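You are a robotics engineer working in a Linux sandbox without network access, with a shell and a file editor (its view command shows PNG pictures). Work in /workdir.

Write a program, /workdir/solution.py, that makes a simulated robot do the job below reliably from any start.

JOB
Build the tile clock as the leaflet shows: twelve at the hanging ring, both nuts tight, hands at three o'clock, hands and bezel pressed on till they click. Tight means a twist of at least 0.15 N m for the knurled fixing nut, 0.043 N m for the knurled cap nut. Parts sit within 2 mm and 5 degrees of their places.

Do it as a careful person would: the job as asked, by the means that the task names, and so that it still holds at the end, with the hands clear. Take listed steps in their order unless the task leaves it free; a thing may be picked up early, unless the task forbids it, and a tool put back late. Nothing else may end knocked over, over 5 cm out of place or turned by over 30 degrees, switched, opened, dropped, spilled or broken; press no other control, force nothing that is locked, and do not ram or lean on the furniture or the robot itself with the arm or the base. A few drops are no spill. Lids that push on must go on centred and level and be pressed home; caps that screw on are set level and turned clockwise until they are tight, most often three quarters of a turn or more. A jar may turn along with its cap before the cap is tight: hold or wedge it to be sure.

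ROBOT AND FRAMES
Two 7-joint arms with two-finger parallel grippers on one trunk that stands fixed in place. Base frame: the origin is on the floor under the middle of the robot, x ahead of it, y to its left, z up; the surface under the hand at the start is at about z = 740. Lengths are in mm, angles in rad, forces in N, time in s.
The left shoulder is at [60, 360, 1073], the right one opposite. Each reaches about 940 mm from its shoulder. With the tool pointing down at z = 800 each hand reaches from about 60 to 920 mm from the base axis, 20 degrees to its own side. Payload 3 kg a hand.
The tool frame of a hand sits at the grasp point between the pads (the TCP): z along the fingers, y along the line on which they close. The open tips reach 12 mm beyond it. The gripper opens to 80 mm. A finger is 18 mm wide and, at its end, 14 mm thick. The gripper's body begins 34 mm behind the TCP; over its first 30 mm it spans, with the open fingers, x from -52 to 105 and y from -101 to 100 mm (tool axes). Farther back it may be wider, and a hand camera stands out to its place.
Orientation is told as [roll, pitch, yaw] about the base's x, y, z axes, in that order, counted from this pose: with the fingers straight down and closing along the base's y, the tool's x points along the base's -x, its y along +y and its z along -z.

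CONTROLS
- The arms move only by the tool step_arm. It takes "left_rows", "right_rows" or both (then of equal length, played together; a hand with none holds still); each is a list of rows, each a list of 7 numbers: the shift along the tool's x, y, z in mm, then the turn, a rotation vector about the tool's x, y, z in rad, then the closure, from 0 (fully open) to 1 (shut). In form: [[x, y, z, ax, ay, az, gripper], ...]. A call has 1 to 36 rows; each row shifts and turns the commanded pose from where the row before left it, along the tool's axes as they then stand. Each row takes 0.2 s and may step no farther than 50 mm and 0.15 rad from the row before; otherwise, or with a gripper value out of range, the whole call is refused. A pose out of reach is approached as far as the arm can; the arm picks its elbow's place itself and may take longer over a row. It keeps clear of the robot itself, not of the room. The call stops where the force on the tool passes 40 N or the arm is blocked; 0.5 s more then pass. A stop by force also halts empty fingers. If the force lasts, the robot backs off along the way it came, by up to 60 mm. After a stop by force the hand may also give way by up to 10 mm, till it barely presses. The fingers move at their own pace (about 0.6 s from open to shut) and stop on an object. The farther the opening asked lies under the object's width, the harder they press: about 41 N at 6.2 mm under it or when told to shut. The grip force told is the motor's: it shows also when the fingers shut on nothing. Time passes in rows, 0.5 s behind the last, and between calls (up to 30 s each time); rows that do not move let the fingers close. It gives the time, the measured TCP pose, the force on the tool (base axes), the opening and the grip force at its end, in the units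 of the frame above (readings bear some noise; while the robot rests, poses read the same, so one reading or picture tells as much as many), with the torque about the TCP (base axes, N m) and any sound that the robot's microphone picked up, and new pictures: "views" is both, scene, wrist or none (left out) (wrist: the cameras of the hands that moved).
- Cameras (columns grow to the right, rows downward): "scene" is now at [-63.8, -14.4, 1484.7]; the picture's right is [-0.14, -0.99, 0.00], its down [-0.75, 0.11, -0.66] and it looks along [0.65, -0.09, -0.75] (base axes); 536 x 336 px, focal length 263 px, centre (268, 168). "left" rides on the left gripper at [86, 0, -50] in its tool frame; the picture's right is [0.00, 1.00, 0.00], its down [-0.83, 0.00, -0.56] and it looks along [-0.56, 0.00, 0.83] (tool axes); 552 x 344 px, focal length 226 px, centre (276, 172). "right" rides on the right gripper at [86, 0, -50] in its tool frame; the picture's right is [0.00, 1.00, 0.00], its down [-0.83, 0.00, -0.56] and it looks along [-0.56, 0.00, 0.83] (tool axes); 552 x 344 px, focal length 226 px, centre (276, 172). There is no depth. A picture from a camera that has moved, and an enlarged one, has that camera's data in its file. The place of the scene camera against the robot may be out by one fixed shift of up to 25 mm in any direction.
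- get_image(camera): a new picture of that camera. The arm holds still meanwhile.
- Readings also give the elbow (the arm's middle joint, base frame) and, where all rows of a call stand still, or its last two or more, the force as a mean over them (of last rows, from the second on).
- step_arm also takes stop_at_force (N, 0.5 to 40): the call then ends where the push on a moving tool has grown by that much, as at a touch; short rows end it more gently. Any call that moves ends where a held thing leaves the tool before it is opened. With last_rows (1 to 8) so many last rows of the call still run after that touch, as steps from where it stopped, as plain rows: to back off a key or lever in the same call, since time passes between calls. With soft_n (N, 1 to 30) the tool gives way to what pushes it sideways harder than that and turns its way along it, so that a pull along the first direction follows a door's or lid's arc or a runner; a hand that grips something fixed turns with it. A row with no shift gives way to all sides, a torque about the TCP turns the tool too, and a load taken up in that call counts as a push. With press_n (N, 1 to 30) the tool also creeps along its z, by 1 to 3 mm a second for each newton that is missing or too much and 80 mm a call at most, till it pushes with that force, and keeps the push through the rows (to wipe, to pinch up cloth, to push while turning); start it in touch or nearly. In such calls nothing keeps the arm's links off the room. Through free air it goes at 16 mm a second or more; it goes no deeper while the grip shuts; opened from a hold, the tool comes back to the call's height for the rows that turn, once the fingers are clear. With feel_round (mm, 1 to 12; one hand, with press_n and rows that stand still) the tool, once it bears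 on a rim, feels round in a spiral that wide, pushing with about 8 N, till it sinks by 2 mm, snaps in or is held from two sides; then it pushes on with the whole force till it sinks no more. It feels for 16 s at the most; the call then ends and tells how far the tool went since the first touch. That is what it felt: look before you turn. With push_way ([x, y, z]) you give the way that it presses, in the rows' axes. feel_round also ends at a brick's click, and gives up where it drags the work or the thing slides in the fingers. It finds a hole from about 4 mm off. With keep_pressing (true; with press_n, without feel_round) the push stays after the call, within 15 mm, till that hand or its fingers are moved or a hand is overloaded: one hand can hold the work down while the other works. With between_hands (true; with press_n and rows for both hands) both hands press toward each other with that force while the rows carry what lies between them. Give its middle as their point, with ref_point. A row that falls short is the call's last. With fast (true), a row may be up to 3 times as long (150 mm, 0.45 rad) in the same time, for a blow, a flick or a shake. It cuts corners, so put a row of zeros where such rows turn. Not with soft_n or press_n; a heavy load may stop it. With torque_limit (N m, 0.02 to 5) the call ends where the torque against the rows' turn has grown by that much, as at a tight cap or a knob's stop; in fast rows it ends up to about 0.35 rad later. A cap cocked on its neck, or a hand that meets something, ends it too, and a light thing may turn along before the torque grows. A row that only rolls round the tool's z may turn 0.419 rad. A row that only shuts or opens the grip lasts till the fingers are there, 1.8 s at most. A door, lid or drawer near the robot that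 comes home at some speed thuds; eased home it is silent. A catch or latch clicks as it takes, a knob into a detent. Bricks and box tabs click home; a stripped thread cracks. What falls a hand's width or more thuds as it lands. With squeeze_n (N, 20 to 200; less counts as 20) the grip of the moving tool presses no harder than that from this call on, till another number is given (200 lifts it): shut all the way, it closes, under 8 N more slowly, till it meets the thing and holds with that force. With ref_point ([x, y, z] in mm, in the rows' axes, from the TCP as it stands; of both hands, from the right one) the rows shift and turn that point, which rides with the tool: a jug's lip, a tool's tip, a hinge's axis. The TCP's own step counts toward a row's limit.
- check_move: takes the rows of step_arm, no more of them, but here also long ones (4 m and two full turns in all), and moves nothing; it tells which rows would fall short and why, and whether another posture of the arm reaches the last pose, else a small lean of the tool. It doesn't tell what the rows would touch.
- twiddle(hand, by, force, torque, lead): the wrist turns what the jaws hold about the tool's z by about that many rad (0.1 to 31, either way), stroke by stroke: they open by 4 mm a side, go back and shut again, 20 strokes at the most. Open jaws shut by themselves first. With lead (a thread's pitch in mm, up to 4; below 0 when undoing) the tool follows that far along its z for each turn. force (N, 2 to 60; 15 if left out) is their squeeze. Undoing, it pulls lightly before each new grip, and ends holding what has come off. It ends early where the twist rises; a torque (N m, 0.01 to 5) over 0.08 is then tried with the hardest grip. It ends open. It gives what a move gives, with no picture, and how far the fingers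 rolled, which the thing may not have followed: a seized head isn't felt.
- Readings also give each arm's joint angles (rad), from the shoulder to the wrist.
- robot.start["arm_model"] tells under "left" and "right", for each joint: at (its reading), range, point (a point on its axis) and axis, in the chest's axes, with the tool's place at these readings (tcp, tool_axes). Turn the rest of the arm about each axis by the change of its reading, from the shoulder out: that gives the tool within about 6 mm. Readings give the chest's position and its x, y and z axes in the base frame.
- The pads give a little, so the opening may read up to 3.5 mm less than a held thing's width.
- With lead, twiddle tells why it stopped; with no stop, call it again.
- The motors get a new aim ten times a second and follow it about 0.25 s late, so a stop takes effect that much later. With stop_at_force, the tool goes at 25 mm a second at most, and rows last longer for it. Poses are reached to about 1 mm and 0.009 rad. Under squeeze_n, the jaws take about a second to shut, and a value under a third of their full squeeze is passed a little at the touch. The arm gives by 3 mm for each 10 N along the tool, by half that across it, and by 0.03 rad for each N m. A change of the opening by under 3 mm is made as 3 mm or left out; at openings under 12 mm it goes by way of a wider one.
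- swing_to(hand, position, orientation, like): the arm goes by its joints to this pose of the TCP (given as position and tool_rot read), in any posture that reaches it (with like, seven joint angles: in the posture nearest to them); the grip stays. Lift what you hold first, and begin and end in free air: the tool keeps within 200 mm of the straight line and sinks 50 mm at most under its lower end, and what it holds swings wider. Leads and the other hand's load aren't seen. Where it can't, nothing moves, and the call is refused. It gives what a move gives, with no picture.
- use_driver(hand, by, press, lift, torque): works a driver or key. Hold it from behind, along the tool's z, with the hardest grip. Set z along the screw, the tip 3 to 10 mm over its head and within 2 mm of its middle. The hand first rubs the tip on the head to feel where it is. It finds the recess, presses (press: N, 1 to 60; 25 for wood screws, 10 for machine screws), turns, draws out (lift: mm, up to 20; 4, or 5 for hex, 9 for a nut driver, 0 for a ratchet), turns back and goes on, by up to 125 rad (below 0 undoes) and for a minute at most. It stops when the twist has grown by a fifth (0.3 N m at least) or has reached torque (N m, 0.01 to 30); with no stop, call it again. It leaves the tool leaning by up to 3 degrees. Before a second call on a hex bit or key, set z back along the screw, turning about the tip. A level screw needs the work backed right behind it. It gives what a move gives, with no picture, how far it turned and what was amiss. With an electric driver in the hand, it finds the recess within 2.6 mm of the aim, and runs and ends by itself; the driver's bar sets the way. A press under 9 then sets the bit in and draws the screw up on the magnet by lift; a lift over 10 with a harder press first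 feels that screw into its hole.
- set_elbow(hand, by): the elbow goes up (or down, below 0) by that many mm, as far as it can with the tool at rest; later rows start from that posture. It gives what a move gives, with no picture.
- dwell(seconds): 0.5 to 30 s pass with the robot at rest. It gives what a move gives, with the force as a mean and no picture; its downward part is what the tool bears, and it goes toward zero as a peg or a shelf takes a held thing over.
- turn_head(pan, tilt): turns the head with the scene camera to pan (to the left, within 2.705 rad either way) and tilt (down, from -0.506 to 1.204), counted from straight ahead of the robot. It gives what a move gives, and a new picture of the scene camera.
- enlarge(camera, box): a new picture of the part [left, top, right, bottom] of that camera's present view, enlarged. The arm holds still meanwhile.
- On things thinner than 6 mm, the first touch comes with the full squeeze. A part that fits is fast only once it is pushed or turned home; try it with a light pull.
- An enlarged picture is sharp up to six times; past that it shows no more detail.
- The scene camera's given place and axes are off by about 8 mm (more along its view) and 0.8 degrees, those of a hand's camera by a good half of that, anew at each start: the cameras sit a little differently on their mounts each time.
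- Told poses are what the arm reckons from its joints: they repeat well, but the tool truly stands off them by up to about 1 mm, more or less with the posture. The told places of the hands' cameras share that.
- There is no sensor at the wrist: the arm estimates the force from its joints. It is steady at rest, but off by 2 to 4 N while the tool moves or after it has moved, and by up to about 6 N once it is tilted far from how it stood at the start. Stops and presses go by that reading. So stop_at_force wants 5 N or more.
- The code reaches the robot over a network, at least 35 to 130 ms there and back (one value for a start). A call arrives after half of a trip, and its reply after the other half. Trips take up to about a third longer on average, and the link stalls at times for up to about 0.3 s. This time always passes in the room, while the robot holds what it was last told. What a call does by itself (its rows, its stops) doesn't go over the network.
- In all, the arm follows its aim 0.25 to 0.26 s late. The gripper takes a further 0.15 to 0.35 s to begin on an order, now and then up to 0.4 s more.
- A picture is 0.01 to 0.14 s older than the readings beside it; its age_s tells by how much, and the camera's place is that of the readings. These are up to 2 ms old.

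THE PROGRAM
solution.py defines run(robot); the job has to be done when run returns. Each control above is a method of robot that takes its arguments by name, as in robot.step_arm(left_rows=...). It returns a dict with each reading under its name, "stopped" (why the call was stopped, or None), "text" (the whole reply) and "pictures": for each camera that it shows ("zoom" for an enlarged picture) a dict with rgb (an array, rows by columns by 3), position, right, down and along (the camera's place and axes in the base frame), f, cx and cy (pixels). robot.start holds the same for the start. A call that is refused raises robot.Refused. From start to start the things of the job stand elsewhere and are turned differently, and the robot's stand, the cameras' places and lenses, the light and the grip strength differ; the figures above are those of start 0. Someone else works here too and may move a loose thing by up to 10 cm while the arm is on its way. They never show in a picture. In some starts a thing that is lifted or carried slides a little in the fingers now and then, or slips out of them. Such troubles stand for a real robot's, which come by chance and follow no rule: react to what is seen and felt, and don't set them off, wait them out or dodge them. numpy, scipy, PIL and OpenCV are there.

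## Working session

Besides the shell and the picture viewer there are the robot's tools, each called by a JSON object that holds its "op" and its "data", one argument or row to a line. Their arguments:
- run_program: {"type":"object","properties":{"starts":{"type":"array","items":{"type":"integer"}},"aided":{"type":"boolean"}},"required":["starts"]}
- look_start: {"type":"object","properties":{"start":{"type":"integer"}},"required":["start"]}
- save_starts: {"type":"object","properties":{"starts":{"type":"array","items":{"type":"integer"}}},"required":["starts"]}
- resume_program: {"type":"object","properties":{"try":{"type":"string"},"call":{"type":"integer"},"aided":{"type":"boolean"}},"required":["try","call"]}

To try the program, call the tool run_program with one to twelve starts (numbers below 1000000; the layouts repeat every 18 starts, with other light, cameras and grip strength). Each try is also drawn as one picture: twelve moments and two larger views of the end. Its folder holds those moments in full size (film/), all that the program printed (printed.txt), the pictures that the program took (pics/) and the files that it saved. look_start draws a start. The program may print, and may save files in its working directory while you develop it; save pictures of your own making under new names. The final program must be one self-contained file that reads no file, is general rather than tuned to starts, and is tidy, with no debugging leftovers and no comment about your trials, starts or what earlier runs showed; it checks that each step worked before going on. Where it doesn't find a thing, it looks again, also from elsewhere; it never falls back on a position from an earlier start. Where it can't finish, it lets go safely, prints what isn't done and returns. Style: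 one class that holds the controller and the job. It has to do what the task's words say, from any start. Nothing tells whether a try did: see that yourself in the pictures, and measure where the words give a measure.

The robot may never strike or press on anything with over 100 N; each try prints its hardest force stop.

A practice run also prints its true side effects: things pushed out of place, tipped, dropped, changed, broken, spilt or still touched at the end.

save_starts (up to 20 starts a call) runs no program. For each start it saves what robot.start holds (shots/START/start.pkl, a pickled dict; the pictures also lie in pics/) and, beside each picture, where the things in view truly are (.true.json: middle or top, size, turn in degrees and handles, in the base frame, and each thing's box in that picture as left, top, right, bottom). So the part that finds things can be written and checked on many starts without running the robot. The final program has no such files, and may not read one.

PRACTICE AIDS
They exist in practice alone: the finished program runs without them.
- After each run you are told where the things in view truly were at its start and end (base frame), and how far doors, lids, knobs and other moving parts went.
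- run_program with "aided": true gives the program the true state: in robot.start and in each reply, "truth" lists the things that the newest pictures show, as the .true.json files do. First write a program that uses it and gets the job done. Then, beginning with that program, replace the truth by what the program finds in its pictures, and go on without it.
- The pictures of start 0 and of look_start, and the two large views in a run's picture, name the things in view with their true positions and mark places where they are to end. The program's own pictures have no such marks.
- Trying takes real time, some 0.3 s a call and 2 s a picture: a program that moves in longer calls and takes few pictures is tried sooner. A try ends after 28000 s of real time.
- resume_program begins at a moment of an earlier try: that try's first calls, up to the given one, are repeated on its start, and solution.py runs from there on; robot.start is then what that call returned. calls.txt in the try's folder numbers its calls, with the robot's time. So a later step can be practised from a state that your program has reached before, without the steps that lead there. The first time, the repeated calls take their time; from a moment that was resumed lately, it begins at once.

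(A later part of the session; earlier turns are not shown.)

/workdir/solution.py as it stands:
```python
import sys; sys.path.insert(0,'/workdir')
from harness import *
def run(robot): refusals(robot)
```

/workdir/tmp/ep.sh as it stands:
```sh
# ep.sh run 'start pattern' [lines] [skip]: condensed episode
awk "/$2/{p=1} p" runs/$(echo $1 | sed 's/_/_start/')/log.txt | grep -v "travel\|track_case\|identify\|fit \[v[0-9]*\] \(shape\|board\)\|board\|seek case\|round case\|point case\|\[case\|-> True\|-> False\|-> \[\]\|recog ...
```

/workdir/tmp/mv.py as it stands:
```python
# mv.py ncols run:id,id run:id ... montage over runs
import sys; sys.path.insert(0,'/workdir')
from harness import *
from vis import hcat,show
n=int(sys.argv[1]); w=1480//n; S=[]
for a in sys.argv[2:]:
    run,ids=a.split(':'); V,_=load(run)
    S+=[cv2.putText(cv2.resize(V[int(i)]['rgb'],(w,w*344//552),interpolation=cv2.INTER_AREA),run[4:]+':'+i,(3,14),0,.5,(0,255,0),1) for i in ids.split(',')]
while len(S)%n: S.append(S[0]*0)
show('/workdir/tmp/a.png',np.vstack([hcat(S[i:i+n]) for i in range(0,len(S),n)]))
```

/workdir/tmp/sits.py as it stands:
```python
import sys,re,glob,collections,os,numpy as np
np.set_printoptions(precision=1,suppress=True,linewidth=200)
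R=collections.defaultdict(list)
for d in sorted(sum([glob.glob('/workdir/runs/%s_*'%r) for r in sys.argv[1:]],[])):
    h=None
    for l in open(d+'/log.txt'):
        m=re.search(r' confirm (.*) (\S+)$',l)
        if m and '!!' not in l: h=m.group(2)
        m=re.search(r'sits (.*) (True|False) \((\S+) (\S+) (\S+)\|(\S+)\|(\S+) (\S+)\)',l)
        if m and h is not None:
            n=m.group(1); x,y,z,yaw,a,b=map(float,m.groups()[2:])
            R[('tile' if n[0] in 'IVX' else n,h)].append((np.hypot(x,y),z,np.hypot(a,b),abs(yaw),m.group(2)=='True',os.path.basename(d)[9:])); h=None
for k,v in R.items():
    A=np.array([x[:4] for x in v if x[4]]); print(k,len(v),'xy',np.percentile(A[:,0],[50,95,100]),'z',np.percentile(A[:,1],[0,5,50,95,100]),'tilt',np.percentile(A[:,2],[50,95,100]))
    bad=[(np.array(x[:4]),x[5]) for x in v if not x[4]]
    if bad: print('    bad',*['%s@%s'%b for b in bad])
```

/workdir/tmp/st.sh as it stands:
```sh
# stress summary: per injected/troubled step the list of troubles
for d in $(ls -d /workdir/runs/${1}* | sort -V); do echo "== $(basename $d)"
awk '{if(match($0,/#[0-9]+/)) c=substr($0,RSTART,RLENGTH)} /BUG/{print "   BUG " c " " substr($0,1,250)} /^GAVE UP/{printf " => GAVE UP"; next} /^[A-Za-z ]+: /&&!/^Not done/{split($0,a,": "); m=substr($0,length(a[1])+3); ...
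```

{"op": "run_program", "data": {
  "starts": [102,103,104,105,106,107,108,109,110,111,112,113]
}}

```text
start 102: the program ran to its end; ended at 2164 s after 1397 calls; force stops 2, the hardest at 40 N; side effects: none; picture: runs/067_start102/film.png
truly, at the start (base frame, mm): round walnut clock case middle [707.0, -3.0, 770.0], turned -88.0 degrees; hour one tile middle [600.0, -164.0, 745.0], turned -77.0 degrees; hour two tile middle [519.0, -229.0, 745.0], turned -71.0 degrees; hour three tile middle [705.0, 199.0, 745.0], turned -88.0 degrees; hour four tile middle [701.0, -180.0, 745.0], turned -136.0 degrees; hour five tile middle [878.0, -314.0, 745.0], turned 4.0 degrees; hour six tile middle [777.0, 153.0, 745.0], turned -89.0 degrees; hour seven tile middle [819.0, -186.0, 745.0], turned -103.0 degrees; hour eight tile middle [872.0, 253.0, 745.0], turned 55.0 degrees; hour nine tile middle [703.0, -266.0, 745.0], turned -66.0 degrees; hour ten tile middle [613.0, 164.0, 745.0], turned -34.0 degrees; hour eleven tile middle [523.0, 150.0, 745.0], turned -53.0 degrees; hour twelve tile middle [654.0, 272.0, 745.0], turned -95.0 degrees; blue centre disc middle [696.0, 441.0, 760.0], turned -98.0 degrees; thick steel washer middle [680.0, 381.0, 758.0], turned -98.0 degrees; knurled fixing nut middle [728.0, 375.0, 757.0], turned -98.0 degrees
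truly, at the end (base frame, mm): round walnut clock case middle [705.0, -2.0, 770.0], turned -89.0 degrees; hour one tile middle [746.0, -33.0, 765.0], turned -119.0 degrees; hour two tile middle [723.0, -57.0, 765.0], turned -149.0 degrees; hour three tile middle [691.0, -66.0, 765.0], turned -179.0 degrees; hour four tile middle [658.0, -59.0, 765.0], turned 151.0 degrees; hour five tile middle [634.0, -36.0, 765.0], turned 121.0 degrees; hour six tile middle [625.0, -3.0, 765.0], turned 91.0 degrees; hour seven tile middle [633.0, 29.0, 765.0], turned 61.0 degrees; hour eight tile middle [656.0, 54.0, 765.0], turned 31.0 degrees; hour nine tile middle [687.0, 63.0, 765.0], turned 1.0 degrees; hour ten tile middle [720.0, 55.0, 765.0], turned -28.0 degrees; hour eleven tile middle [744.0, 32.0, 765.0], turned -59.0 degrees; hour twelve tile middle [754.0, 0.0, 765.0], turned -89.0 degrees; blue centre disc middle [689.0, -2.0, 768.0], turned -140.0 degrees; knurled fixing nut middle [689.0, -2.0, 778.0], turned 129.0 degrees; short spade hand middle [690.0, -22.0, 786.0], turned -88.0 degrees
fitted 19 calls 1397 real 1982

start 103: the program ran to its end; ended at 2060 s after 1301 calls; force stops 0; side effects: none; picture: runs/067_start103/film.png
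truly, at the start (base frame, mm): round walnut clock case middle [590.0, -72.0, 770.0], turned -83.0 degrees; hour one tile middle [509.0, -278.0, 745.0], turned 100.0 degrees; hour two tile middle [533.0, -343.0, 745.0], turned -91.0 degrees; hour three tile middle [648.0, 139.0, 745.0], turned -72.0 degrees; hour four tile middle [638.0, -240.0, 745.0], turned -115.0 degrees; hour five tile middle [725.0, -338.0, 745.0], turned -71.0 degrees; hour six tile middle [762.0, 120.0, 745.0], turned -73.0 degrees; hour seven tile middle [731.0, -248.0, 745.0], turned -79.0 degrees; hour eight tile middle [840.0, 185.0, 745.0], turned 7.0 degrees; hour nine tile middle [633.0, -333.0, 745.0], turned -75.0 degrees; hour ten tile middle [397.0, 148.0, 745.0], turned -148.0 degrees; hour eleven tile middle [497.0, 113.0, 745.0], turned -65.0 degrees; hour twelve tile middle [588.0, 233.0, 745.0], turned 163.0 degrees; blue centre disc middle [625.0, 394.0, 760.0], turned -98.0 degrees; thick steel washer middle [609.0, 334.0, 758.0], turned -98.0 degrees; knurled fixing nut middle [656.0, 327.0, 757.0], turned -98.0 degrees
truly, at the end (base frame, mm): round walnut clock case middle [589.0, -70.0, 770.0], turned -83.0 degrees; hour one tile middle [632.0, -97.0, 765.0], turned -113.0 degrees; hour two tile middle [612.0, -123.0, 765.0], turned -143.0 degrees; hour three tile middle [581.0, -136.0, 765.0], turned -173.0 degrees; hour four tile middle [548.0, -132.0, 765.0], turned 157.0 degrees; hour five tile middle [521.0, -111.0, 765.0], turned 128.0 degrees; hour six tile middle [509.0, -80.0, 765.0], turned 97.0 degrees; hour seven tile middle [513.0, -47.0, 765.0], turned 67.0 degrees; hour eight tile middle [533.0, -20.0, 765.0], turned 37.0 degrees; hour nine tile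 middle [564.0, -8.0, 765.0], turned 7.0 degrees; hour ten tile middle [598.0, -12.0, 765.0], turned -23.0 degrees; hour eleven tile middle [625.0, -33.0, 765.0], turned -53.0 degrees; hour twelve tile middle [637.0, -64.0, 765.0], turned -83.0 degrees; blue centre disc middle [572.0, -72.0, 768.0], turned -104.0 degrees; knurled fixing nut middle [573.0, -72.0, 778.0], turned 160.0 degrees; short spade hand middle [575.0, -92.0, 786.0], turned -83.0 degrees
fitted 19 calls 1301 real 1870

start 104: the program ran to its end; ended at 1820 s after 1138 calls; force stops 0; side effects: none; picture: runs/067_start104/film.png
truly, at the start (base frame, mm): round walnut clock case middle [624.0, -58.0, 770.0], turned -86.0 degrees; hour one tile middle [568.0, -225.0, 745.0], turned -111.0 degrees; hour two tile middle [481.0, -274.0, 745.0], turned -109.0 degrees; hour three tile middle [632.0, 122.0, 745.0], turned 91.0 degrees; hour four tile middle [650.0, -228.0, 745.0], turned -102.0 degrees; hour five tile middle [728.0, -309.0, 745.0], turned -64.0 degrees; hour six tile middle [771.0, 109.0, 745.0], turned -80.0 degrees; hour seven tile middle [752.0, -231.0, 745.0], turned 116.0 degrees; hour eight tile middle [727.0, 192.0, 745.0], turned 131.0 degrees; hour nine tile middle [643.0, -342.0, 745.0], turned -90.0 degrees; hour ten tile middle [424.0, 239.0, 745.0], turned -177.0 degrees; hour eleven tile middle [465.0, 112.0, 745.0], turned -178.0 degrees; hour twelve tile middle [604.0, 189.0, 745.0], turned -82.0 degrees; blue centre disc middle [636.0, 368.0, 760.0], turned -103.0 degrees; thick steel washer middle [614.0, 310.0, 758.0], turned -103.0 degrees; knurled fixing nut middle [661.0, 299.0, 757.0], turned -103.0 degrees
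truly, at the end (base frame, mm): round walnut clock case middle [623.0, -57.0, 770.0], turned -86.0 degrees; hour one tile middle [665.0, -86.0, 765.0], turned -116.0 degrees; hour two tile middle [644.0, -112.0, 765.0], turned -146.0 degrees; hour three tile middle [612.0, -123.0, 765.0], turned -175.0 degrees; hour four tile middle [579.0, -117.0, 765.0], turned 154.0 degrees; hour five tile middle [554.0, -95.0, 765.0], turned 124.0 degrees; hour six tile middle [543.0, -63.0, 765.0], turned 94.0 degrees; hour seven tile middle [549.0, -30.0, 765.0], turned 64.0 degrees; hour eight tile middle [571.0, -5.0, 765.0], turned 34.0 degrees; hour nine tile middle [602.0, 6.0, 765.0], turned 4.0 degrees; hour ten tile middle [635.0, 0.0, 765.0], turned -26.0 degrees; hour eleven tile middle [661.0, -22.0, 765.0], turned -55.0 degrees; hour twelve tile middle [672.0, -54.0, 765.0], turned -86.0 degrees; blue centre disc middle [608.0, -58.0, 768.0], turned -142.0 degrees; knurled fixing nut middle [607.0, -58.0, 778.0], turned 141.0 degrees; short spade hand middle [609.0, -79.0, 786.0], turned -86.0 degrees
fitted 19 calls 1138 real 1704

start 105: the program ran to its end; ended at 1976 s after 1253 calls; force stops 0; side effects: none; picture: runs/067_start105/film.png
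truly, at the start (base frame, mm): round walnut clock case middle [664.0, -76.0, 770.0], turned -86.0 degrees; hour one tile middle [419.0, -197.0, 745.0], turned 70.0 degrees; hour two tile middle [455.0, -353.0, 745.0], turned -165.0 degrees; hour three tile middle [649.0, 100.0, 745.0], turned -97.0 degrees; hour four tile middle [569.0, -254.0, 745.0], turned -159.0 degrees; hour five tile middle [698.0, -311.0, 745.0], turned 50.0 degrees; hour six tile middle [752.0, 131.0, 745.0], turned -79.0 degrees; hour seven tile middle [706.0, -237.0, 745.0], turned -97.0 degrees; hour eight tile middle [753.0, 241.0, 745.0], turned -45.0 degrees; hour nine tile middle [589.0, -362.0, 745.0], turned -20.0 degrees; hour ten tile middle [453.0, 219.0, 745.0], turned -97.0 degrees; hour eleven tile middle [452.0, 76.0, 745.0], turned 110.0 degrees; hour twelve tile middle [668.0, 199.0, 745.0], turned 176.0 degrees; blue centre disc middle [495.0, 366.0, 760.0], turned -77.0 degrees; thick steel washer middle [501.0, 304.0, 758.0], turned -77.0 degrees; knurled fixing nut middle [548.0, 315.0, 757.0], turned -77.0 degrees
truly, at the end (base frame, mm): round walnut clock case middle [677.0, -30.0, 770.0], turned -87.0 degrees; hour one tile middle [718.0, -61.0, 765.0], turned -117.0 degrees; hour two tile middle [696.0, -86.0, 765.0], turned -147.0 degrees; hour three tile middle [664.0, -96.0, 765.0], turned -177.0 degrees; hour four tile middle [631.0, -89.0, 765.0], turned 153.0 degrees; hour five tile middle [607.0, -66.0, 765.0], turned 123.0 degrees; hour six tile middle [596.0, -34.0, 765.0], turned 93.0 degrees; hour seven tile middle [603.0, -1.0, 765.0], turned 63.0 degrees; hour eight tile middle [626.0, 23.0, 765.0], turned 33.0 degrees; hour nine tile middle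 [658.0, 33.0, 765.0], turned 3.0 degrees; hour ten tile middle [690.0, 26.0, 765.0], turned -27.0 degrees; hour eleven tile middle [715.0, 4.0, 765.0], turned -58.0 degrees; hour twelve tile middle [725.0, -29.0, 765.0], turned -87.0 degrees; blue centre disc middle [660.0, -31.0, 768.0], turned -145.0 degrees; knurled fixing nut middle [661.0, -31.0, 778.0], turned 126.0 degrees; short spade hand middle [662.0, -52.0, 786.0], turned -87.0 degrees
fitted 19 calls 1253 real 1858

start 106: the program ran to its end; ended at 1892 s after 1176 calls; force stops 0; side effects: none; picture: runs/067_start106/film.png
truly, at the start (base frame, mm): round walnut clock case middle [649.0, -64.0, 770.0], turned -84.0 degrees; hour one tile middle [519.0, -230.0, 745.0], turned -134.0 degrees; hour two tile middle [438.0, -400.0, 745.0], turned -14.0 degrees; hour three tile middle [603.0, 103.0, 745.0], turned -77.0 degrees; hour four tile middle [635.0, -235.0, 745.0], turned -119.0 degrees; hour five tile middle [840.0, -306.0, 745.0], turned 179.0 degrees; hour six tile middle [707.0, 97.0, 745.0], turned -82.0 degrees; hour seven tile middle [751.0, -234.0, 745.0], turned -76.0 degrees; hour eight tile middle [684.0, 224.0, 745.0], turned 106.0 degrees; hour nine tile middle [730.0, -338.0, 745.0], turned 100.0 degrees; hour ten tile middle [468.0, 174.0, 745.0], turned -126.0 degrees; hour eleven tile middle [424.0, 35.0, 745.0], turned 127.0 degrees; hour twelve tile middle [592.0, 217.0, 745.0], turned -26.0 degrees; blue centre disc middle [503.0, 365.0, 760.0], turned -71.0 degrees; thick steel washer middle [515.0, 304.0, 758.0], turned -71.0 degrees; knurled fixing nut middle [561.0, 319.0, 757.0], turned -71.0 degrees
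truly, at the end (base frame, mm): round walnut clock case middle [649.0, -64.0, 770.0], turned -84.0 degrees; hour one tile middle [692.0, -92.0, 765.0], turned -114.0 degrees; hour two tile middle [671.0, -118.0, 765.0], turned -144.0 degrees; hour three tile middle [640.0, -130.0, 765.0], turned -174.0 degrees; hour four tile middle [607.0, -125.0, 765.0], turned 156.0 degrees; hour five tile middle [581.0, -103.0, 765.0], turned 126.0 degrees; hour six tile middle [569.0, -72.0, 765.0], turned 96.0 degrees; hour seven tile middle [575.0, -39.0, 765.0], turned 66.0 degrees; hour eight tile middle [596.0, -13.0, 765.0], turned 36.0 degrees; hour nine tile middle [627.0, -1.0, 765.0], turned 6.0 degrees; hour ten tile middle [660.0, -7.0, 765.0], turned -24.0 degrees; hour eleven tile middle [686.0, -28.0, 765.0], turned -55.0 degrees; hour twelve tile middle [697.0, -59.0, 765.0], turned -84.0 degrees; blue centre disc middle [633.0, -65.0, 768.0], turned -138.0 degrees; knurled fixing nut middle [633.0, -66.0, 778.0], turned 120.0 degrees; short spade hand middle [635.0, -86.0, 786.0], turned -85.0 degrees
fitted 19 calls 1176 real 1785

start 107: the program ran to its end; ended at 2212 s after 1306 calls; force stops 0; side effects: none; picture: runs/067_start107/film.png
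truly, at the start (base frame, mm): round walnut clock case middle [785.0, -92.0, 770.0], turned -88.0 degrees; hour one tile middle [627.0, -259.0, 745.0], turned -17.0 degrees; hour two tile middle [603.0, -359.0, 745.0], turned -103.0 degrees; hour three tile middle [755.0, 106.0, 745.0], turned -94.0 degrees; hour four tile middle [744.0, -257.0, 745.0], turned -122.0 degrees; hour five tile middle [897.0, -362.0, 745.0], turned 54.0 degrees; hour six tile middle [849.0, 119.0, 745.0], turned -80.0 degrees; hour seven tile middle [829.0, -280.0, 745.0], turned -83.0 degrees; hour eight tile middle [843.0, 200.0, 745.0], turned 43.0 degrees; hour nine tile middle [712.0, -362.0, 745.0], turned 74.0 degrees; hour ten tile middle [536.0, 209.0, 745.0], turned 16.0 degrees; hour eleven tile middle [581.0, 9.0, 745.0], turned -34.0 degrees; hour twelve tile middle [729.0, 179.0, 745.0], turned -79.0 degrees; blue centre disc middle [714.0, 362.0, 760.0], turned -85.0 degrees; thick steel washer middle [711.0, 300.0, 758.0], turned -85.0 degrees; knurled fixing nut middle [759.0, 304.0, 757.0], turned -85.0 degrees
truly, at the end (base frame, mm): round walnut clock case middle [714.0, -72.0, 770.0], turned -89.0 degrees; hour one tile middle [755.0, -104.0, 765.0], turned -119.0 degrees; hour two tile middle [732.0, -128.0, 765.0], turned -149.0 degrees; hour three tile middle [699.0, -138.0, 765.0], turned -179.0 degrees; hour four tile middle [667.0, -129.0, 765.0], turned 151.0 degrees; hour five tile middle [642.0, -105.0, 765.0], turned 121.0 degrees; hour six tile middle [634.0, -74.0, 765.0], turned 91.0 degrees; hour seven tile middle [642.0, -41.0, 765.0], turned 61.0 degrees; hour eight tile middle [664.0, -17.0, 765.0], turned 31.0 degrees; hour nine tile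 middle [697.0, -8.0, 765.0], turned 1.0 degrees; hour ten tile middle [729.0, -16.0, 765.0], turned -29.0 degrees; hour eleven tile middle [753.0, -39.0, 765.0], turned -59.0 degrees; hour twelve tile middle [763.0, -71.0, 765.0], turned -89.0 degrees; blue centre disc middle [698.0, -72.0, 768.0], turned -145.0 degrees; knurled fixing nut middle [698.0, -72.0, 778.0], turned 135.0 degrees; short spade hand middle [698.0, -93.0, 786.0], turned -89.0 degrees
fitted 19 calls 1306 real 1988

start 108: the program ran to its end; ended at 1923 s after 1192 calls; force stops 1, the hardest at 40 N; side effects: none; picture: runs/067_start108/film.png
truly, at the start (base frame, mm): round walnut clock case middle [574.0, -77.0, 770.0], turned -97.0 degrees; hour one tile middle [549.0, -252.0, 745.0], turned -66.0 degrees; hour two tile middle [512.0, -338.0, 745.0], turned -39.0 degrees; hour three tile middle [767.0, -30.0, 745.0], turned -116.0 degrees; hour four tile middle [649.0, -255.0, 745.0], turned -110.0 degrees; hour five tile middle [716.0, -389.0, 745.0], turned -154.0 degrees; hour six tile middle [682.0, 110.0, 745.0], turned 139.0 degrees; hour seven tile middle [775.0, -158.0, 745.0], turned -83.0 degrees; hour eight tile middle [815.0, 240.0, 745.0], turned -103.0 degrees; hour nine tile middle [611.0, -352.0, 745.0], turned -71.0 degrees; hour ten tile middle [567.0, 131.0, 745.0], turned -56.0 degrees; hour eleven tile middle [456.0, 100.0, 745.0], turned 19.0 degrees; hour twelve tile middle [645.0, 237.0, 745.0], turned 84.0 degrees; blue centre disc middle [522.0, 375.0, 760.0], turned -86.0 degrees; thick steel washer middle [519.0, 313.0, 758.0], turned -86.0 degrees; knurled fixing nut middle [567.0, 316.0, 757.0], turned -86.0 degrees
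truly, at the end (base frame, mm): round walnut clock case middle [569.0, -70.0, 770.0], turned -97.0 degrees; hour one tile middle [605.0, -107.0, 765.0], turned -127.0 degrees; hour two tile middle [579.0, -128.0, 765.0], turned -157.0 degrees; hour three tile middle [545.0, -133.0, 765.0], turned 173.0 degrees; hour four tile middle [514.0, -120.0, 765.0], turned 143.0 degrees; hour five tile middle [493.0, -93.0, 765.0], turned 113.0 degrees; hour six tile middle [489.0, -60.0, 765.0], turned 83.0 degrees; hour seven tile middle [502.0, -29.0, 765.0], turned 53.0 degrees; hour eight tile middle [528.0, -9.0, 765.0], turned 23.0 degrees; hour nine tile middle [561.0, -4.0, 765.0], turned -7.0 degrees; hour ten tile middle [592.0, -17.0, 765.0], turned -37.0 degrees; hour eleven tile middle [613.0, -44.0, 765.0], turned -67.0 degrees; hour twelve tile middle [617.0, -77.0, 765.0], turned -97.0 degrees; blue centre disc middle [554.0, -68.0, 768.0], turned -164.0 degrees; knurled fixing nut middle [553.0, -68.0, 778.0], turned 114.0 degrees; short spade hand middle [551.0, -89.0, 786.0], turned -97.0 degrees
fitted 19 calls 1192 real 1791

start 109: the program ran to its end; ended at 1995 s after 1220 calls; force stops 0; side effects: none; picture: runs/067_start109/film.png
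truly, at the start (base frame, mm): round walnut clock case middle [646.0, -73.0, 770.0], turned -83.0 degrees; hour one tile middle [466.0, -128.0, 745.0], turned -72.0 degrees; hour two tile middle [447.0, -288.0, 745.0], turned -82.0 degrees; hour three tile middle [634.0, 131.0, 745.0], turned -96.0 degrees; hour four tile middle [650.0, -244.0, 745.0], turned -111.0 degrees; hour five tile middle [774.0, -377.0, 745.0], turned 84.0 degrees; hour six tile middle [723.0, 102.0, 745.0], turned -56.0 degrees; hour seven tile middle [741.0, -245.0, 745.0], turned -84.0 degrees; hour eight tile middle [781.0, 213.0, 745.0], turned -91.0 degrees; hour nine tile middle [643.0, -359.0, 745.0], turned 162.0 degrees; hour ten tile middle [462.0, 197.0, 745.0], turned -158.0 degrees; hour eleven tile middle [448.0, 40.0, 745.0], turned -88.0 degrees; hour twelve tile middle [595.0, 216.0, 745.0], turned -12.0 degrees; blue centre disc middle [513.0, 378.0, 760.0], turned -79.0 degrees; thick steel washer middle [517.0, 315.0, 758.0], turned -79.0 degrees; knurled fixing nut middle [564.0, 325.0, 757.0], turned -79.0 degrees
truly, at the end (base frame, mm): round walnut clock case middle [640.0, -67.0, 770.0], turned -83.0 degrees; hour one tile middle [683.0, -95.0, 765.0], turned -113.0 degrees; hour two tile middle [663.0, -121.0, 765.0], turned -143.0 degrees; hour three tile middle [632.0, -134.0, 765.0], turned -173.0 degrees; hour four tile middle [599.0, -129.0, 765.0], turned 157.0 degrees; hour five tile middle [572.0, -108.0, 765.0], turned 127.0 degrees; hour six tile middle [560.0, -76.0, 765.0], turned 97.0 degrees; hour seven tile middle [565.0, -43.0, 765.0], turned 67.0 degrees; hour eight tile middle [585.0, -17.0, 765.0], turned 37.0 degrees; hour nine tile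 middle [617.0, -5.0, 765.0], turned 7.0 degrees; hour ten tile middle [649.0, -9.0, 765.0], turned -23.0 degrees; hour eleven tile middle [676.0, -30.0, 765.0], turned -53.0 degrees; hour twelve tile middle [689.0, -62.0, 765.0], turned -83.0 degrees; blue centre disc middle [624.0, -68.0, 768.0], turned -135.0 degrees; thick steel washer middle [624.0, -68.0, 773.0], turned -167.0 degrees; knurled fixing nut middle [624.0, -69.0, 778.0], turned 109.0 degrees
fitted 19 calls 1220 real 1854

start 110: the program ran to its end; ended at 1863 s after 1146 calls; force stops 0; side effects: none; picture: runs/067_start110/film.png
truly, at the start (base frame, mm): round walnut clock case middle [639.0, -22.0, 770.0], turned -96.0 degrees; hour one tile middle [593.0, -185.0, 745.0], turned -83.0 degrees; hour two tile middle [494.0, -235.0, 745.0], turned -114.0 degrees; hour three tile middle [697.0, 157.0, 745.0], turned 37.0 degrees; hour four tile middle [684.0, -180.0, 745.0], turned -91.0 degrees; hour five tile middle [867.0, -308.0, 745.0], turned 18.0 degrees; hour six tile middle [803.0, 155.0, 745.0], turned -86.0 degrees; hour seven tile middle [720.0, -243.0, 745.0], turned -89.0 degrees; hour eight tile middle [779.0, 246.0, 745.0], turned -43.0 degrees; hour nine tile middle [757.0, -310.0, 745.0], turned -103.0 degrees; hour ten tile middle [627.0, 242.0, 745.0], turned 141.0 degrees; hour eleven tile middle [519.0, 149.0, 745.0], turned -91.0 degrees; hour twelve tile middle [703.0, 252.0, 745.0], turned -9.0 degrees; blue centre disc middle [738.0, 445.0, 760.0], turned -111.0 degrees; thick steel washer middle [709.0, 390.0, 758.0], turned -111.0 degrees; knurled fixing nut middle [754.0, 373.0, 757.0], turned -111.0 degrees
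truly, at the end (base frame, mm): round walnut clock case middle [637.0, -21.0, 770.0], turned -95.0 degrees; hour one tile middle [673.0, -57.0, 765.0], turned -125.0 degrees; hour two tile middle [647.0, -79.0, 765.0], turned -155.0 degrees; hour three tile middle [615.0, -84.0, 765.0], turned 175.0 degrees; hour four tile middle [583.0, -73.0, 765.0], turned 145.0 degrees; hour five tile middle [562.0, -47.0, 765.0], turned 115.0 degrees; hour six tile middle [556.0, -14.0, 765.0], turned 85.0 degrees; hour seven tile middle [568.0, 18.0, 765.0], turned 54.0 degrees; hour eight tile middle [594.0, 39.0, 765.0], turned 25.0 degrees; hour nine tile middle [626.0, 44.0, 765.0], turned -5.0 degrees; hour ten tile middle [658.0, 33.0, 765.0], turned -35.0 degrees; hour eleven tile middle [679.0, 7.0, 765.0], turned -65.0 degrees; hour twelve tile middle [685.0, -26.0, 765.0], turned -96.0 degrees; blue centre disc middle [621.0, -20.0, 768.0], turned -100.0 degrees; knurled fixing nut middle [621.0, -20.0, 778.0], turned -167.0 degrees; short spade hand middle [619.0, -40.0, 786.0], turned -96.0 degrees
fitted 19 calls 1146 real 1719

start 111: the program ran to its end; ended at 1969 s after 1236 calls; force stops 0; side effects: none; picture: runs/067_start111/film.png
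truly, at the start (base frame, mm): round walnut clock case middle [648.0, -83.0, 770.0], turned -87.0 degrees; hour one tile middle [443.0, -149.0, 745.0], turned -79.0 degrees; hour two tile middle [499.0, -248.0, 745.0], turned -126.0 degrees; hour three tile middle [698.0, 100.0, 745.0], turned -90.0 degrees; hour four tile middle [692.0, -241.0, 745.0], turned 10.0 degrees; hour five tile middle [817.0, -341.0, 745.0], turned 160.0 degrees; hour six tile middle [828.0, 98.0, 745.0], turned -65.0 degrees; hour seven tile middle [771.0, -257.0, 745.0], turned -112.0 degrees; hour eight tile middle [814.0, 206.0, 745.0], turned -91.0 degrees; hour nine tile middle [683.0, -320.0, 745.0], turned 96.0 degrees; hour ten tile middle [557.0, 200.0, 745.0], turned -125.0 degrees; hour eleven tile middle [581.0, 100.0, 745.0], turned -41.0 degrees; hour twelve tile middle [739.0, 172.0, 745.0], turned -91.0 degrees; blue centre disc middle [520.0, 385.0, 760.0], turned -87.0 degrees; thick steel washer middle [515.0, 323.0, 758.0], turned -87.0 degrees; knurled fixing nut middle [563.0, 325.0, 757.0], turned -87.0 degrees
truly, at the end (base frame, mm): round walnut clock case middle [648.0, -81.0, 770.0], turned -87.0 degrees; hour one tile middle [690.0, -111.0, 765.0], turned -117.0 degrees; hour two tile middle [667.0, -136.0, 765.0], turned -147.0 degrees; hour three tile middle [635.0, -146.0, 765.0], turned -177.0 degrees; hour four tile middle [602.0, -139.0, 765.0], turned 153.0 degrees; hour five tile middle [578.0, -116.0, 765.0], turned 123.0 degrees; hour six tile middle [567.0, -84.0, 765.0], turned 93.0 degrees; hour seven tile middle [575.0, -52.0, 765.0], turned 63.0 degrees; hour eight tile middle [597.0, -27.0, 765.0], turned 33.0 degrees; hour nine tile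 middle [629.0, -17.0, 765.0], turned 3.0 degrees; hour ten tile middle [662.0, -24.0, 765.0], turned -27.0 degrees; hour eleven tile middle [686.0, -46.0, 765.0], turned -57.0 degrees; hour twelve tile middle [696.0, -79.0, 765.0], turned -87.0 degrees; blue centre disc middle [631.0, -82.0, 768.0], turned -142.0 degrees; knurled fixing nut middle [632.0, -81.0, 778.0], turned 152.0 degrees; short spade hand middle [633.0, -102.0, 786.0], turned -88.0 degrees
fitted 19 calls 1236 real 1845

start 112: the program ran to its end; ended at 2028 s after 1230 calls; force stops 0; side effects: none; picture: runs/067_start112/film.png
truly, at the start (base frame, mm): round walnut clock case middle [665.0, -48.0, 770.0], turned -89.0 degrees; hour one tile middle [475.0, -174.0, 745.0], turned 21.0 degrees; hour two tile middle [397.0, -302.0, 745.0], turned 85.0 degrees; hour three tile middle [622.0, 118.0, 745.0], turned 172.0 degrees; hour four tile middle [621.0, -230.0, 745.0], turned -86.0 degrees; hour five tile middle [734.0, -389.0, 745.0], turned -8.0 degrees; hour six tile middle [696.0, 102.0, 745.0], turned -96.0 degrees; hour seven tile middle [735.0, -216.0, 745.0], turned -110.0 degrees; hour eight tile middle [747.0, 183.0, 745.0], turned -123.0 degrees; hour nine tile middle [640.0, -314.0, 745.0], turned -36.0 degrees; hour ten tile middle [507.0, 158.0, 745.0], turned 39.0 degrees; hour eleven tile middle [418.0, 46.0, 745.0], turned 33.0 degrees; hour twelve tile middle [647.0, 199.0, 745.0], turned -86.0 degrees; blue centre disc middle [595.0, 330.0, 760.0], turned -92.0 degrees; thick steel washer middle [585.0, 268.0, 758.0], turned -92.0 degrees; knurled fixing nut middle [633.0, 266.0, 757.0], turned -92.0 degrees
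truly, at the end (base frame, mm): round walnut clock case middle [654.0, -47.0, 770.0], turned -86.0 degrees; hour one tile middle [696.0, -76.0, 765.0], turned -116.0 degrees; hour two tile middle [675.0, -102.0, 765.0], turned -146.0 degrees; hour three tile middle [643.0, -112.0, 765.0], turned -176.0 degrees; hour four tile middle [610.0, -106.0, 765.0], turned 154.0 degrees; hour five tile middle [585.0, -84.0, 765.0], turned 124.0 degrees; hour six tile middle [574.0, -52.0, 765.0], turned 94.0 degrees; hour seven tile middle [580.0, -19.0, 765.0], turned 64.0 degrees; hour eight tile middle [602.0, 6.0, 765.0], turned 34.0 degrees; hour nine tile middle [634.0, 16.0, 765.0], turned 4.0 degrees; hour ten tile middle [667.0, 10.0, 765.0], turned -27.0 degrees; hour eleven tile middle [692.0, -12.0, 765.0], turned -56.0 degrees; hour twelve tile middle [703.0, -44.0, 765.0], turned -86.0 degrees; blue centre disc middle [639.0, -48.0, 768.0], turned -143.0 degrees; thick steel washer middle [638.0, -47.0, 773.0], turned -174.0 degrees; knurled fixing nut middle [638.0, -48.0, 778.0], turned 119.0 degrees
fitted 19 calls 1230 real 1878

start 113: the program ran to its end; ended at 2418 s after 1548 calls; force stops 1, the hardest at 40 N; side effects: none; picture: runs/067_start113/film.png
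truly, at the start (base frame, mm): round walnut clock case middle [631.0, -77.0, 770.0], turned -96.0 degrees; hour one tile middle [534.0, -247.0, 745.0], turned -73.0 degrees; hour two tile middle [462.0, -325.0, 745.0], turned 45.0 degrees; hour three tile middle [692.0, 89.0, 745.0], turned -114.0 degrees; hour four tile middle [648.0, -253.0, 745.0], turned -115.0 degrees; hour five tile middle [731.0, -338.0, 745.0], turned -64.0 degrees; hour six tile middle [774.0, 109.0, 745.0], turned -174.0 degrees; hour seven tile middle [732.0, -247.0, 745.0], turned -84.0 degrees; hour eight tile middle [820.0, 197.0, 745.0], turned -18.0 degrees; hour nine tile middle [619.0, -336.0, 745.0], turned 11.0 degrees; hour ten tile middle [521.0, 235.0, 745.0], turned -5.0 degrees; hour eleven tile middle [572.0, 94.0, 745.0], turned -86.0 degrees; hour twelve tile middle [714.0, 186.0, 745.0], turned -102.0 degrees; blue centre disc middle [682.0, 354.0, 760.0], turned -84.0 degrees; thick steel washer middle [681.0, 291.0, 758.0], turned -84.0 degrees; knurled fixing nut middle [729.0, 297.0, 757.0], turned -84.0 degrees
truly, at the end (base frame, mm): round walnut clock case middle [630.0, -77.0, 770.0], turned -96.0 degrees; hour one tile middle [666.0, -114.0, 765.0], turned -126.0 degrees; hour two tile middle [640.0, -135.0, 765.0], turned -156.0 degrees; hour three tile middle [607.0, -140.0, 765.0], turned 174.0 degrees; hour four tile middle [576.0, -128.0, 765.0], turned 144.0 degrees; hour five tile middle [555.0, -102.0, 765.0], turned 114.0 degrees; hour six tile middle [550.0, -69.0, 765.0], turned 84.0 degrees; hour seven tile middle [563.0, -37.0, 765.0], turned 54.0 degrees; hour eight tile middle [588.0, -17.0, 765.0], turned 24.0 degrees; hour nine tile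 middle [621.0, -12.0, 765.0], turned -6.0 degrees; hour ten tile middle [653.0, -23.0, 765.0], turned -36.0 degrees; hour eleven tile middle [673.0, -49.0, 765.0], turned -66.0 degrees; hour twelve tile middle [679.0, -83.0, 765.0], turned -96.0 degrees; blue centre disc middle [614.0, -75.0, 768.0], turned -163.0 degrees; knurled fixing nut middle [614.0, -76.0, 778.0], turned 113.0 degrees; short spade hand middle [612.0, -96.0, 786.0], turned -97.0 degrees
fitted 19 calls 1548 real 2102
```

```bash
cd /workdir && cp clock.py solution.py; cp clock.py tmp/clock_run067.py; bash tmp/st.sh 067 | cut -c1-260; python3 tmp/gaps2.py 067 | sed 's/np.float64//g' | cut -c1-330; python3 tmp/sits.py 067 | cut -c1-300
```

```text
== 067_start102

  VI: #205 SLIP;
  IIII: #336 SLIP; #363 fingers do not get hold of IIII; #389 fingers do not get hold of IIII;
  disc*: #709 is out of fingers;
== 067_start103

  V: #310 is not where it was;
  VIII: #404 SLIP; #444 SLIP;
  X: #484 is out of fingers;
  fixing nut: #723 SLIP;
  bezel: #888 SLIP; #959 does not sit right;
== 067_start104

== 067_start105

  IX: #232 SLIP; #292 SLIP;
  VIII: #495 is not where it was;
== 067_start106

== 067_start107

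  bezel*: #924 does not sit right;
== 067_start108

  washer: #549 SLIP;
  bezel*: #845 does not sit right;
== 067_start109

  VI: #149 SLIP;
  bezel*: #839 does not sit right;
  hour hand: #887 is not where it was;
== 067_start110

  fixing nut: #614 is not where it was;
== 067_start111

  IX*: #238 SLIP;
  V: #352 is not where it was;
== 067_start112

  XII*: #133 SLIP;
  XI: #476 is not where it was;
  minute hand*: #1047 does not sit right;
== 067_start113

  V: #301 SLIP;
  washer*: #618 fingers do not get hold of washer;
  fixing nut*: #753 SLIP; #798 is not where it was; #846 is not where it was; #893 is not where it was; #941 is not where it was; #989 is not where it was; #1036 is not where it was;
tile 143 drop 1.7 mean 0.39 sd 0.49 [-2.12 -0.3   0.47  0.99  1.73]
   feel: [((0.6), 1, True, '103'), ((0.1), 1, True, '105'), ((0.7), 1, True, '105'), ((0.2), 1, True, '107'), ((0.5), 1, True, '107'), ((0.7), 1, True, '107'), ((0.8), 1, True, '107'), ((0.8), 1, True, '107'), ((0.4), 1, True, '108'), ((-0.0), 1, True, '110'), ((0.7), 1, True, '112'), ((0.0), 1, True, '112'), ((0.6), 1, True, '1
   bad: []
disc 12 drop 6 mean 0.26 sd 0.32 [-0.11 -0.1   0.21  0.84  0.92]
   feel: []
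   bad: []
washer 12 drop 6 mean 0.83 sd 1.58 [-0.54 -0.47  0.47  3.24  5.83]
   feel: []
   bad: []
fixing nut 12 drop 11 mean 9.39 sd 0.38 [ 8.57  8.8   9.48  9.93 10.08]
   feel: []
   bad: []
bezel 12 drop 8.5 mean 6.12 sd 0.63 [4.44 5.01 6.27 6.79 7.08]
   feel: []
   bad: [((6.3), '103'), ((6.6), '107'), ((5.9), '108'), ((6.4), '109')]
hour hand 12 drop 3 mean 0.89 sd 0.90 [-0.92 -0.72  1.26  1.81  2.15]
   feel: [((-0.6), 1, True, '103'), ((0.0), 1, True, '105'), ((0.3), 1, True, '106'), ((1.4), 1, True, '110'), ((1.2), 1, True, '111'), ((1.5), 1, True, '112')]
   bad: []
minute hand 12 drop 3 mean 1.48 sd 0.41 [0.57 0.87 1.47 2.1  2.1 ]
   feel: [((0.6), 1, True, '102'), ((1.1), 1, True, '105')]
   bad: [((1.6), '112')]
cap nut 12 drop 6.3 mean 4.55 sd 0.64 [3.95 3.97 4.3  5.65 6.12]
   feel: []
   bad: []
('tile', '0') 143 xy [0.4 0.9 1.1] z [-0.6 -0.1  0.5  0.9  1.5] tilt [0.3 1.1 1.3]
('disc', '0') 12 xy [0.4 0.7 0.7] z [-0.1 -0.   0.2  0.7  0.8] tilt [0.1 0.3 0.3]
('washer', '0') 12 xy [0.3 0.5 0.5] z [-0.7 -0.6 -0.2  0.5  0.9] tilt [0.2 0.3 0.4]
('fixing nut', '9') 12 xy [0.3 0.7 0.8] z [8.1 8.3 8.9 9.4 9.7] tilt [0.4 0.6 0.6]
('fixing nut', '0') 12 xy [0.3 0.5 0.5] z [-1.1 -0.5  0.3  1.1  1.3] tilt [0.2 0.3 0.3]
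('bezel', '1.20') 16 xy [0.7 0.9 1.1] z [0.9 1.2 1.5 2.1 2.2] tilt [0.2 0.3 0.4]
    bad [2.5 2.6 0.8 0. ]@103 [1.8 2.7 0.7 0. ]@107 [2.9 3.2 0.5 0. ]@108 [3.5 2.  1.6 0. ]@109
('bezel', '0') 12 xy [0.5 0.7 0.8] z [-0.1  0.2  0.8  1.   1.1] tilt [0.3 0.4 0.4]
('hour hand', '1') 12 xy [0.2 0.4 0.6] z [0.7 1.1 1.7 2.  2. ] tilt [0.1 0.1 0.1]
('hour hand', '0') 12 xy [0.1 0.4 0.5] z [-0.8 -0.7  0.6  0.8  0.8] tilt [0.1 0.1 0.1]
('minute hand', '1') 15 xy [0.1 0.3 0.3] z [-0.8 -0.7 -0.4  0.3  0.5] tilt [0.1 0.2 0.2]
('minute hand', '0') 12 xy [0.2 0.3 0.4] z [0.2 0.3 0.6 0.8 0.8] tilt [0.1 0.1 0.1]
('cap nut', '4.30') 12 xy [0.3 0.5 0.5] z [3.3 3.4 3.7 4.8 5.5] tilt [0.1 0.1 0.1]
('cap nut', '0') 12 xy [0.3 0.4 0.5] z [-0.6 -0.5 -0.1  0.4  0.5] tilt [0.1 0.1 0.1]
```

```bash
cd /workdir && awk '/#753/{p=1} p' runs/067_start113/log.txt | awk '/#850/{exit} {print}' | grep -v "board\|case\|travel\|identify" | sed 's/^ *//; s/ t[0-9]* r[0-9]*//; s/ d (.*//' | awk '/^fit \[v[0-9]+ v[0-9]+\] fixing/{n++; if(n>3 && n<34) next} {print}' | cut -c1-150 | uniq | head -120
```

```text
#753 step_arm {} (564.0 -4.8 789.1|87.3|0.2 -0.3) F [-2.9, 0.8, 0.0] w 0.00 | row 6 (right hand): the held thing left the tool; the commanded pose is 
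!! convey stopped in row 6 (right hand): the held thing left the tool; the commanded pose is now the measured one (564.0 -4.8 789.1|87.3|0.2 -0.3) [0.
fixing nut: stopped in row 6 (right hand): the held thing left the tool; the commanded pose is now the measured one
#753 R recover fixing nut
#753 R let_go
-> []
-> True
fit [v205] disc 0.86 (614.1 -74.8 763.1|-0.0|-0.1 -0.1)
fit [v205] shape 0.92 (614.0 -75.4 763.4|-6.3|-0.0 0.0)
fit [v205] shape 0.45 (613.9 -75.6 763.3|-2.8|-0.0 -0.0)
fit [v205] shape 0.92 (614.0 -75.4 763.4|-6.3|-0.0 0.0)
fit [v205] shape 0.45 (613.9 -75.6 763.3|-2.8|-0.0 -0.0)
-> []
-> True
#773 R seek fixing nut
#773 R look_round fixing nut (546.9 19.3 739.7|-2.9|0.2 0.2) True
#780 L scan [fixing nut] True (546.9 19.3 739.7|-2.9|0.2 0.2)
#781 L recognise fixing nut (548.1 24.1 740.2|-0.0|0.0 0.0) True
fit [v207] fixing nut 1.00 (546.6 22.7 737.4|0.0|0.1 -0.4)
-> [fixing nut (546.6 22.7 737.4|0.0|0.1 -0.4)]
-> []
#782 L pinpoint fixing nut
fit [v208] fixing nut 0.85 (548.9 25.0 737.5|-0.0|-0.3 -0.1)
fit [v208] fixing nut 0.85 (548.9 25.0 737.6|-0.0|-0.3 -0.1)
fit [v208 v209] fixing nut 0.19 (553.2 29.4 729.6|0.2|4.6 -4.7)
fit [v208 v209] fixing nut 0.17 (552.8 28.9 730.4|0.1|4.2 -3.5)
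fit [v208 v209] fixing nut 0.12 (550.7 26.8 734.3|0.0|2.2 -1.6)
fit [v208 v209] fixing nut 0.17 (545.1 20.2 746.0|-1.9|-7.2 -6.5)
fit [v208 v209] fixing nut 0.21 (545.2 18.7 749.1|-2.1|-4.9 -23.3)
-> True
#789 L install fixing nut
sits fixing nut False (-76.8 91.3 -34.6|6.6|-1.3 1.7)
#789 L fetch fixing nut
plan 2.33 right (0.0 0.0 13.0|120.0|0.0 0.0)
#793 R pick fixing nut (0.0 0.0 13.0|120.0|0.0 0.0)
#798 R glance fixing nut
fit [v210] fixing nut 0.76 (547.5 23.2 739.5|0.3|-1.3 1.7)
fit [v210] fixing nut 0.76 (547.7 23.4 739.5|0.3|-0.1 -0.0)
lower (547.5 23.2 768.5|120.3|0.0 0.0) -> 0.97
fit [v210 v211] fixing nut 0.29 (547.6 23.1 739.8|0.3|-1.3 1.7)
fit [v210 v211] fixing nut 0.33 (547.9 22.8 740.4|0.3|-1.7 0.5)
!! pick the fixing nut is not where it was (547.9 23.5 769.5|120.4|0.2 -0.1) [0.627, 0.693, 0.038, 1.909, -0.045, 0.543, -1.407] 
fixing nut: the fixing nut is not where it was
#801 R recover fixing nut
#801 R let_go
-> []
-> True
fit [v215] disc 0.85 (614.3 -75.3 763.3|-0.0|0.1 0.1)
fit [v215] shape 0.91 (613.8 -75.5 763.5|-6.3|-0.0 0.0)
fit [v215] shape 0.92 (613.8 -75.5 763.5|-6.3|-0.0 0.0)
fit [v215] shape 0.91 (613.8 -75.5 763.5|-6.3|-0.0 0.0)
fit [v215] shape 0.92 (613.8 -75.5 763.5|-6.3|-0.0 0.0)
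-> []
-> True
#821 R seek fixing nut
#821 R look_round fixing nut (547.5 23.2 739.7|0.3|-1.3 1.7) True
#828 L scan [fixing nut] True (547.5 23.2 739.7|0.3|-1.3 1.7)
#829 L recognise fixing nut (547.5 24.4 740.2|-0.0|0.0 0.0) True
fit [v217] fixing nut 0.99 (550.0 25.1 736.6|-0.0|-0.0 -0.0)
fit [v217] fixing nut 0.99 (550.0 25.0 736.6|-0.0|-0.1 -0.0)
-> [fixing nut (550.0 25.1 736.6|-0.0|-0.0 -0.0)]
-> []
#830 L pinpoint fixing nut
fit [v218] fixing nut 0.85 (547.5 24.0 739.8|-0.0|-1.5 -2.4)
fit [v218] fixing nut 0.85 (547.5 24.0 739.9|-0.0|-1.6 -2.3)
fit [v218 v219] fixing nut 0.18 (554.4 24.3 730.4|0.1|-0.4 -6.7)
fit [v218 v219] fixing nut 0.17 (553.5 24.5 732.2|0.4|2.4 -10.6)
fit [v218 v219] fixing nut 0.67 (548.0 23.9 739.1|-0.1|-2.9 -1.6)
fit [v218 v219] fixing nut 0.78 (547.8 24.1 739.4|-0.0|0.2 1.6)
fit [v218 v219] fixing nut 0.78 (547.7 24.2 739.5|-0.0|0.4 1.7)
fit [v218 v219] fixing nut 0.21 (542.7 23.6 746.4|-0.0|0.1 2.6)
fit [v218 v219] fixing nut 0.14 (540.7 23.8 749.1|-0.1|1.1 4.5)
fit [v218 v219] fixing nut 0.21 (555.3 25.7 729.3|-0.6|14.7 -7.8)
fit [v218 v219] fixing nut 0.28 (552.1 25.9 733.8|-0.4|16.4 -5.6)
fit [v218 v219] fixing nut 0.75 (547.8 24.3 739.4|0.2|1.7 1.2)
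fit [v218 v219] fixing nut 0.74 (547.7 24.3 739.5|0.2|1.9 1.4)
fit [v218 v219] fixing nut 0.22 (545.4 25.7 743.8|-0.1|21.0 -5.0)
fit [v218 v219] fixing nut 0.22 (542.6 24.7 746.7|0.3|11.2 2.9)
fit [v218 v219] fixing nut 0.25 (539.3 25.6 751.9|-0.0|20.4 0.8)
fit [v218 v219] fixing nut 0.19 (555.6 24.8 728.8|1.3|-7.1 -9.5)
fit [v218 v219] fixing nut 0.19 (553.9 23.6 731.4|0.9|-11.0 -8.2)
fit [v218 v219] fixing nut 0.29 (548.5 23.9 738.4|0.4|-3.6 -2.5)
fit [v218 v219] fixing nut 0.72 (548.0 23.9 739.1|0.2|-3.6 -1.5)
fit [v218 v219] fixing nut 0.75 (548.0 23.9 739.2|0.2|-3.5 -1.2)
fit [v218 v219] fixing nut 0.15 (542.9 23.1 746.3|-0.4|-8.0 2.4)
fit [v218 v219] fixing nut 0.18 (541.0 22.7 749.1|-0.1|-12.8 0.4)
fit [v218 v219] fixing nut 0.18 (553.9 25.4 729.8|-2.9|9.9 9.4)
fit [v218 v219] fixing nut 0.21 (553.4 24.5 732.4|-0.6|1.8 11.6)
fit [v218 v219] fixing nut 0.25 (551.8 24.2 735.6|-1.5|3.5 20.9)
fit [v218 v219] fixing nut 0.78 (547.7 24.1 739.4|-0.1|0.2 2.3)
fit [v218 v219] fixing nut 0.78 (547.7 24.2 739.4|-0.1|0.4 2.3)
fit [v218 v219] fixing nut 0.18 (542.2 23.9 747.0|0.0|-0.2 7.6)
fit [v218 v219] fixing nut 0.21 (540.1 24.1 749.2|-1.6|4.1 17.8)
fit [v218 v219] fixing nut 0.19 (555.7 24.6 729.9|0.1|0.4 -16.0)
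fit [v218 v219] fixing nut 0.18 (553.5 24.7 732.6|1.1|3.4 -12.5)
fit [v218 v219] fixing nut 0.71 (548.2 23.9 739.0|-0.6|-2.3 -3.5)
fit [v218 v219] fixing nut 0.71 (548.2 23.9 739.1|-0.5|-2.0 -3.4)
fit [v218 v219] fixing nut 0.22 (543.5 23.9 745.4|0.5|1.6 -12.5)
fit [v218 v219] fixing nut 0.24 (543.5 23.8 745.5|0.3|1.2 -12.7)
fit [v218 v219] fixing nut 0.12 (539.9 23.9 751.1|2.2|5.2 -22.8)
-> True
#837 L install fixing nut
sits fixing nut False (-76.6 91.8 -35.1|6.3|0.2 1.6)
#837 L fetch fixing nut
plan 2.45 right (0.0 0.0 13.0|120.0|0.0 0.0)
#841 R pick fixing nut (0.0 0.0 13.0|120.0|0.0 0.0)
#846 R glance fixing nut
fit [v220] fixing nut 0.81 (547.6 23.5 739.1|-0.0|0.1 1.6)
fit [v220] fixing nut 0.79 (547.7 23.5 739.1|-0.0|-0.1 -0.0)
lower (547.6 23.5 768.1|120.0|0.0 0.0) -> -0.26
fit [v220 v221] fixing nut 0.07 (547.6 23.5 739.1|-0.0|0.1 1.6)
fit [v220 v221] fixing nut 0.12 (547.1 24.4 737.5|-0.0|-0.2 0.8)
!! pick the fixing nut is not where it was (546.9 24.4 767.8|119.7|0.0 -0.3) [0.63, 0.695, 0.037, 1.913, -0.035, 0.534, -1.401] 
fixing nut: the fixing nut is not where it was
#849 R recover fixing nut
#849 R let_go
-> []
-> True
fit [v225] disc 0.78 (614.5 -75.3 763.2|0.0|-0.1 0.1)
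fit [v225] shape 0.93 (613.8 -75.8 763.6|-6.2|-0.0 -0.0)
```

```bash
cd /workdir && grep -n "fit \[v[0-9]* v[0-9]*\] fixing nut" runs/067_start113/log.txt | awk 'NR>0' > /dev/null; grep -A3 "lower (54[0-9].* 76[789]" runs/067_start113/log.txt | grep "fit " | sed 's/^ *//; s/ d (.*//' | head -16; python3 tmp/mv.py 4 067_113:210,211,220,221,230,231,270,271
```

```text
fit [v210 v211] fixing nut 0.29 (547.6 23.1 739.8|0.3|-1.3 1.7)
fit [v210 v211] fixing nut 0.33 (547.9 22.8 740.4|0.3|-1.7 0.5)
fit [v220 v221] fixing nut 0.07 (547.6 23.5 739.1|-0.0|0.1 1.6)
fit [v220 v221] fixing nut 0.12 (547.1 24.4 737.5|-0.0|-0.2 0.8)
fit [v230 v231] fixing nut 0.21 (547.6 23.5 739.4|-0.0|-0.1 -0.1)
fit [v230 v231] fixing nut 0.31 (547.9 22.9 740.3|-0.0|-1.2 -0.4)
fit [v240 v241] fixing nut 0.35 (547.7 23.2 739.7|0.2|-0.9 1.6)
fit [v240 v241] fixing nut 0.33 (548.0 22.9 740.0|0.2|-1.4 0.6)
fit [v250 v251] fixing nut 0.17 (548.0 23.5 739.6|0.1|1.2 -1.8)
fit [v250 v251] fixing nut 0.36 (548.1 22.8 740.4|0.0|-0.0 -1.1)
fit [v260 v261] fixing nut 0.21 (547.7 23.3 739.7|-0.1|-0.1 -0.1)
fit [v260 v261] fixing nut 0.31 (548.0 22.8 740.4|-0.1|-0.4 -0.9)
fit [v270 v271] fixing nut 0.14 (548.0 22.8 739.6|0.3|-3.1 -1.6)
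fit [v270 v271] fixing nut 0.47 (548.6 22.1 741.0|0.3|-2.7 -1.5)
```

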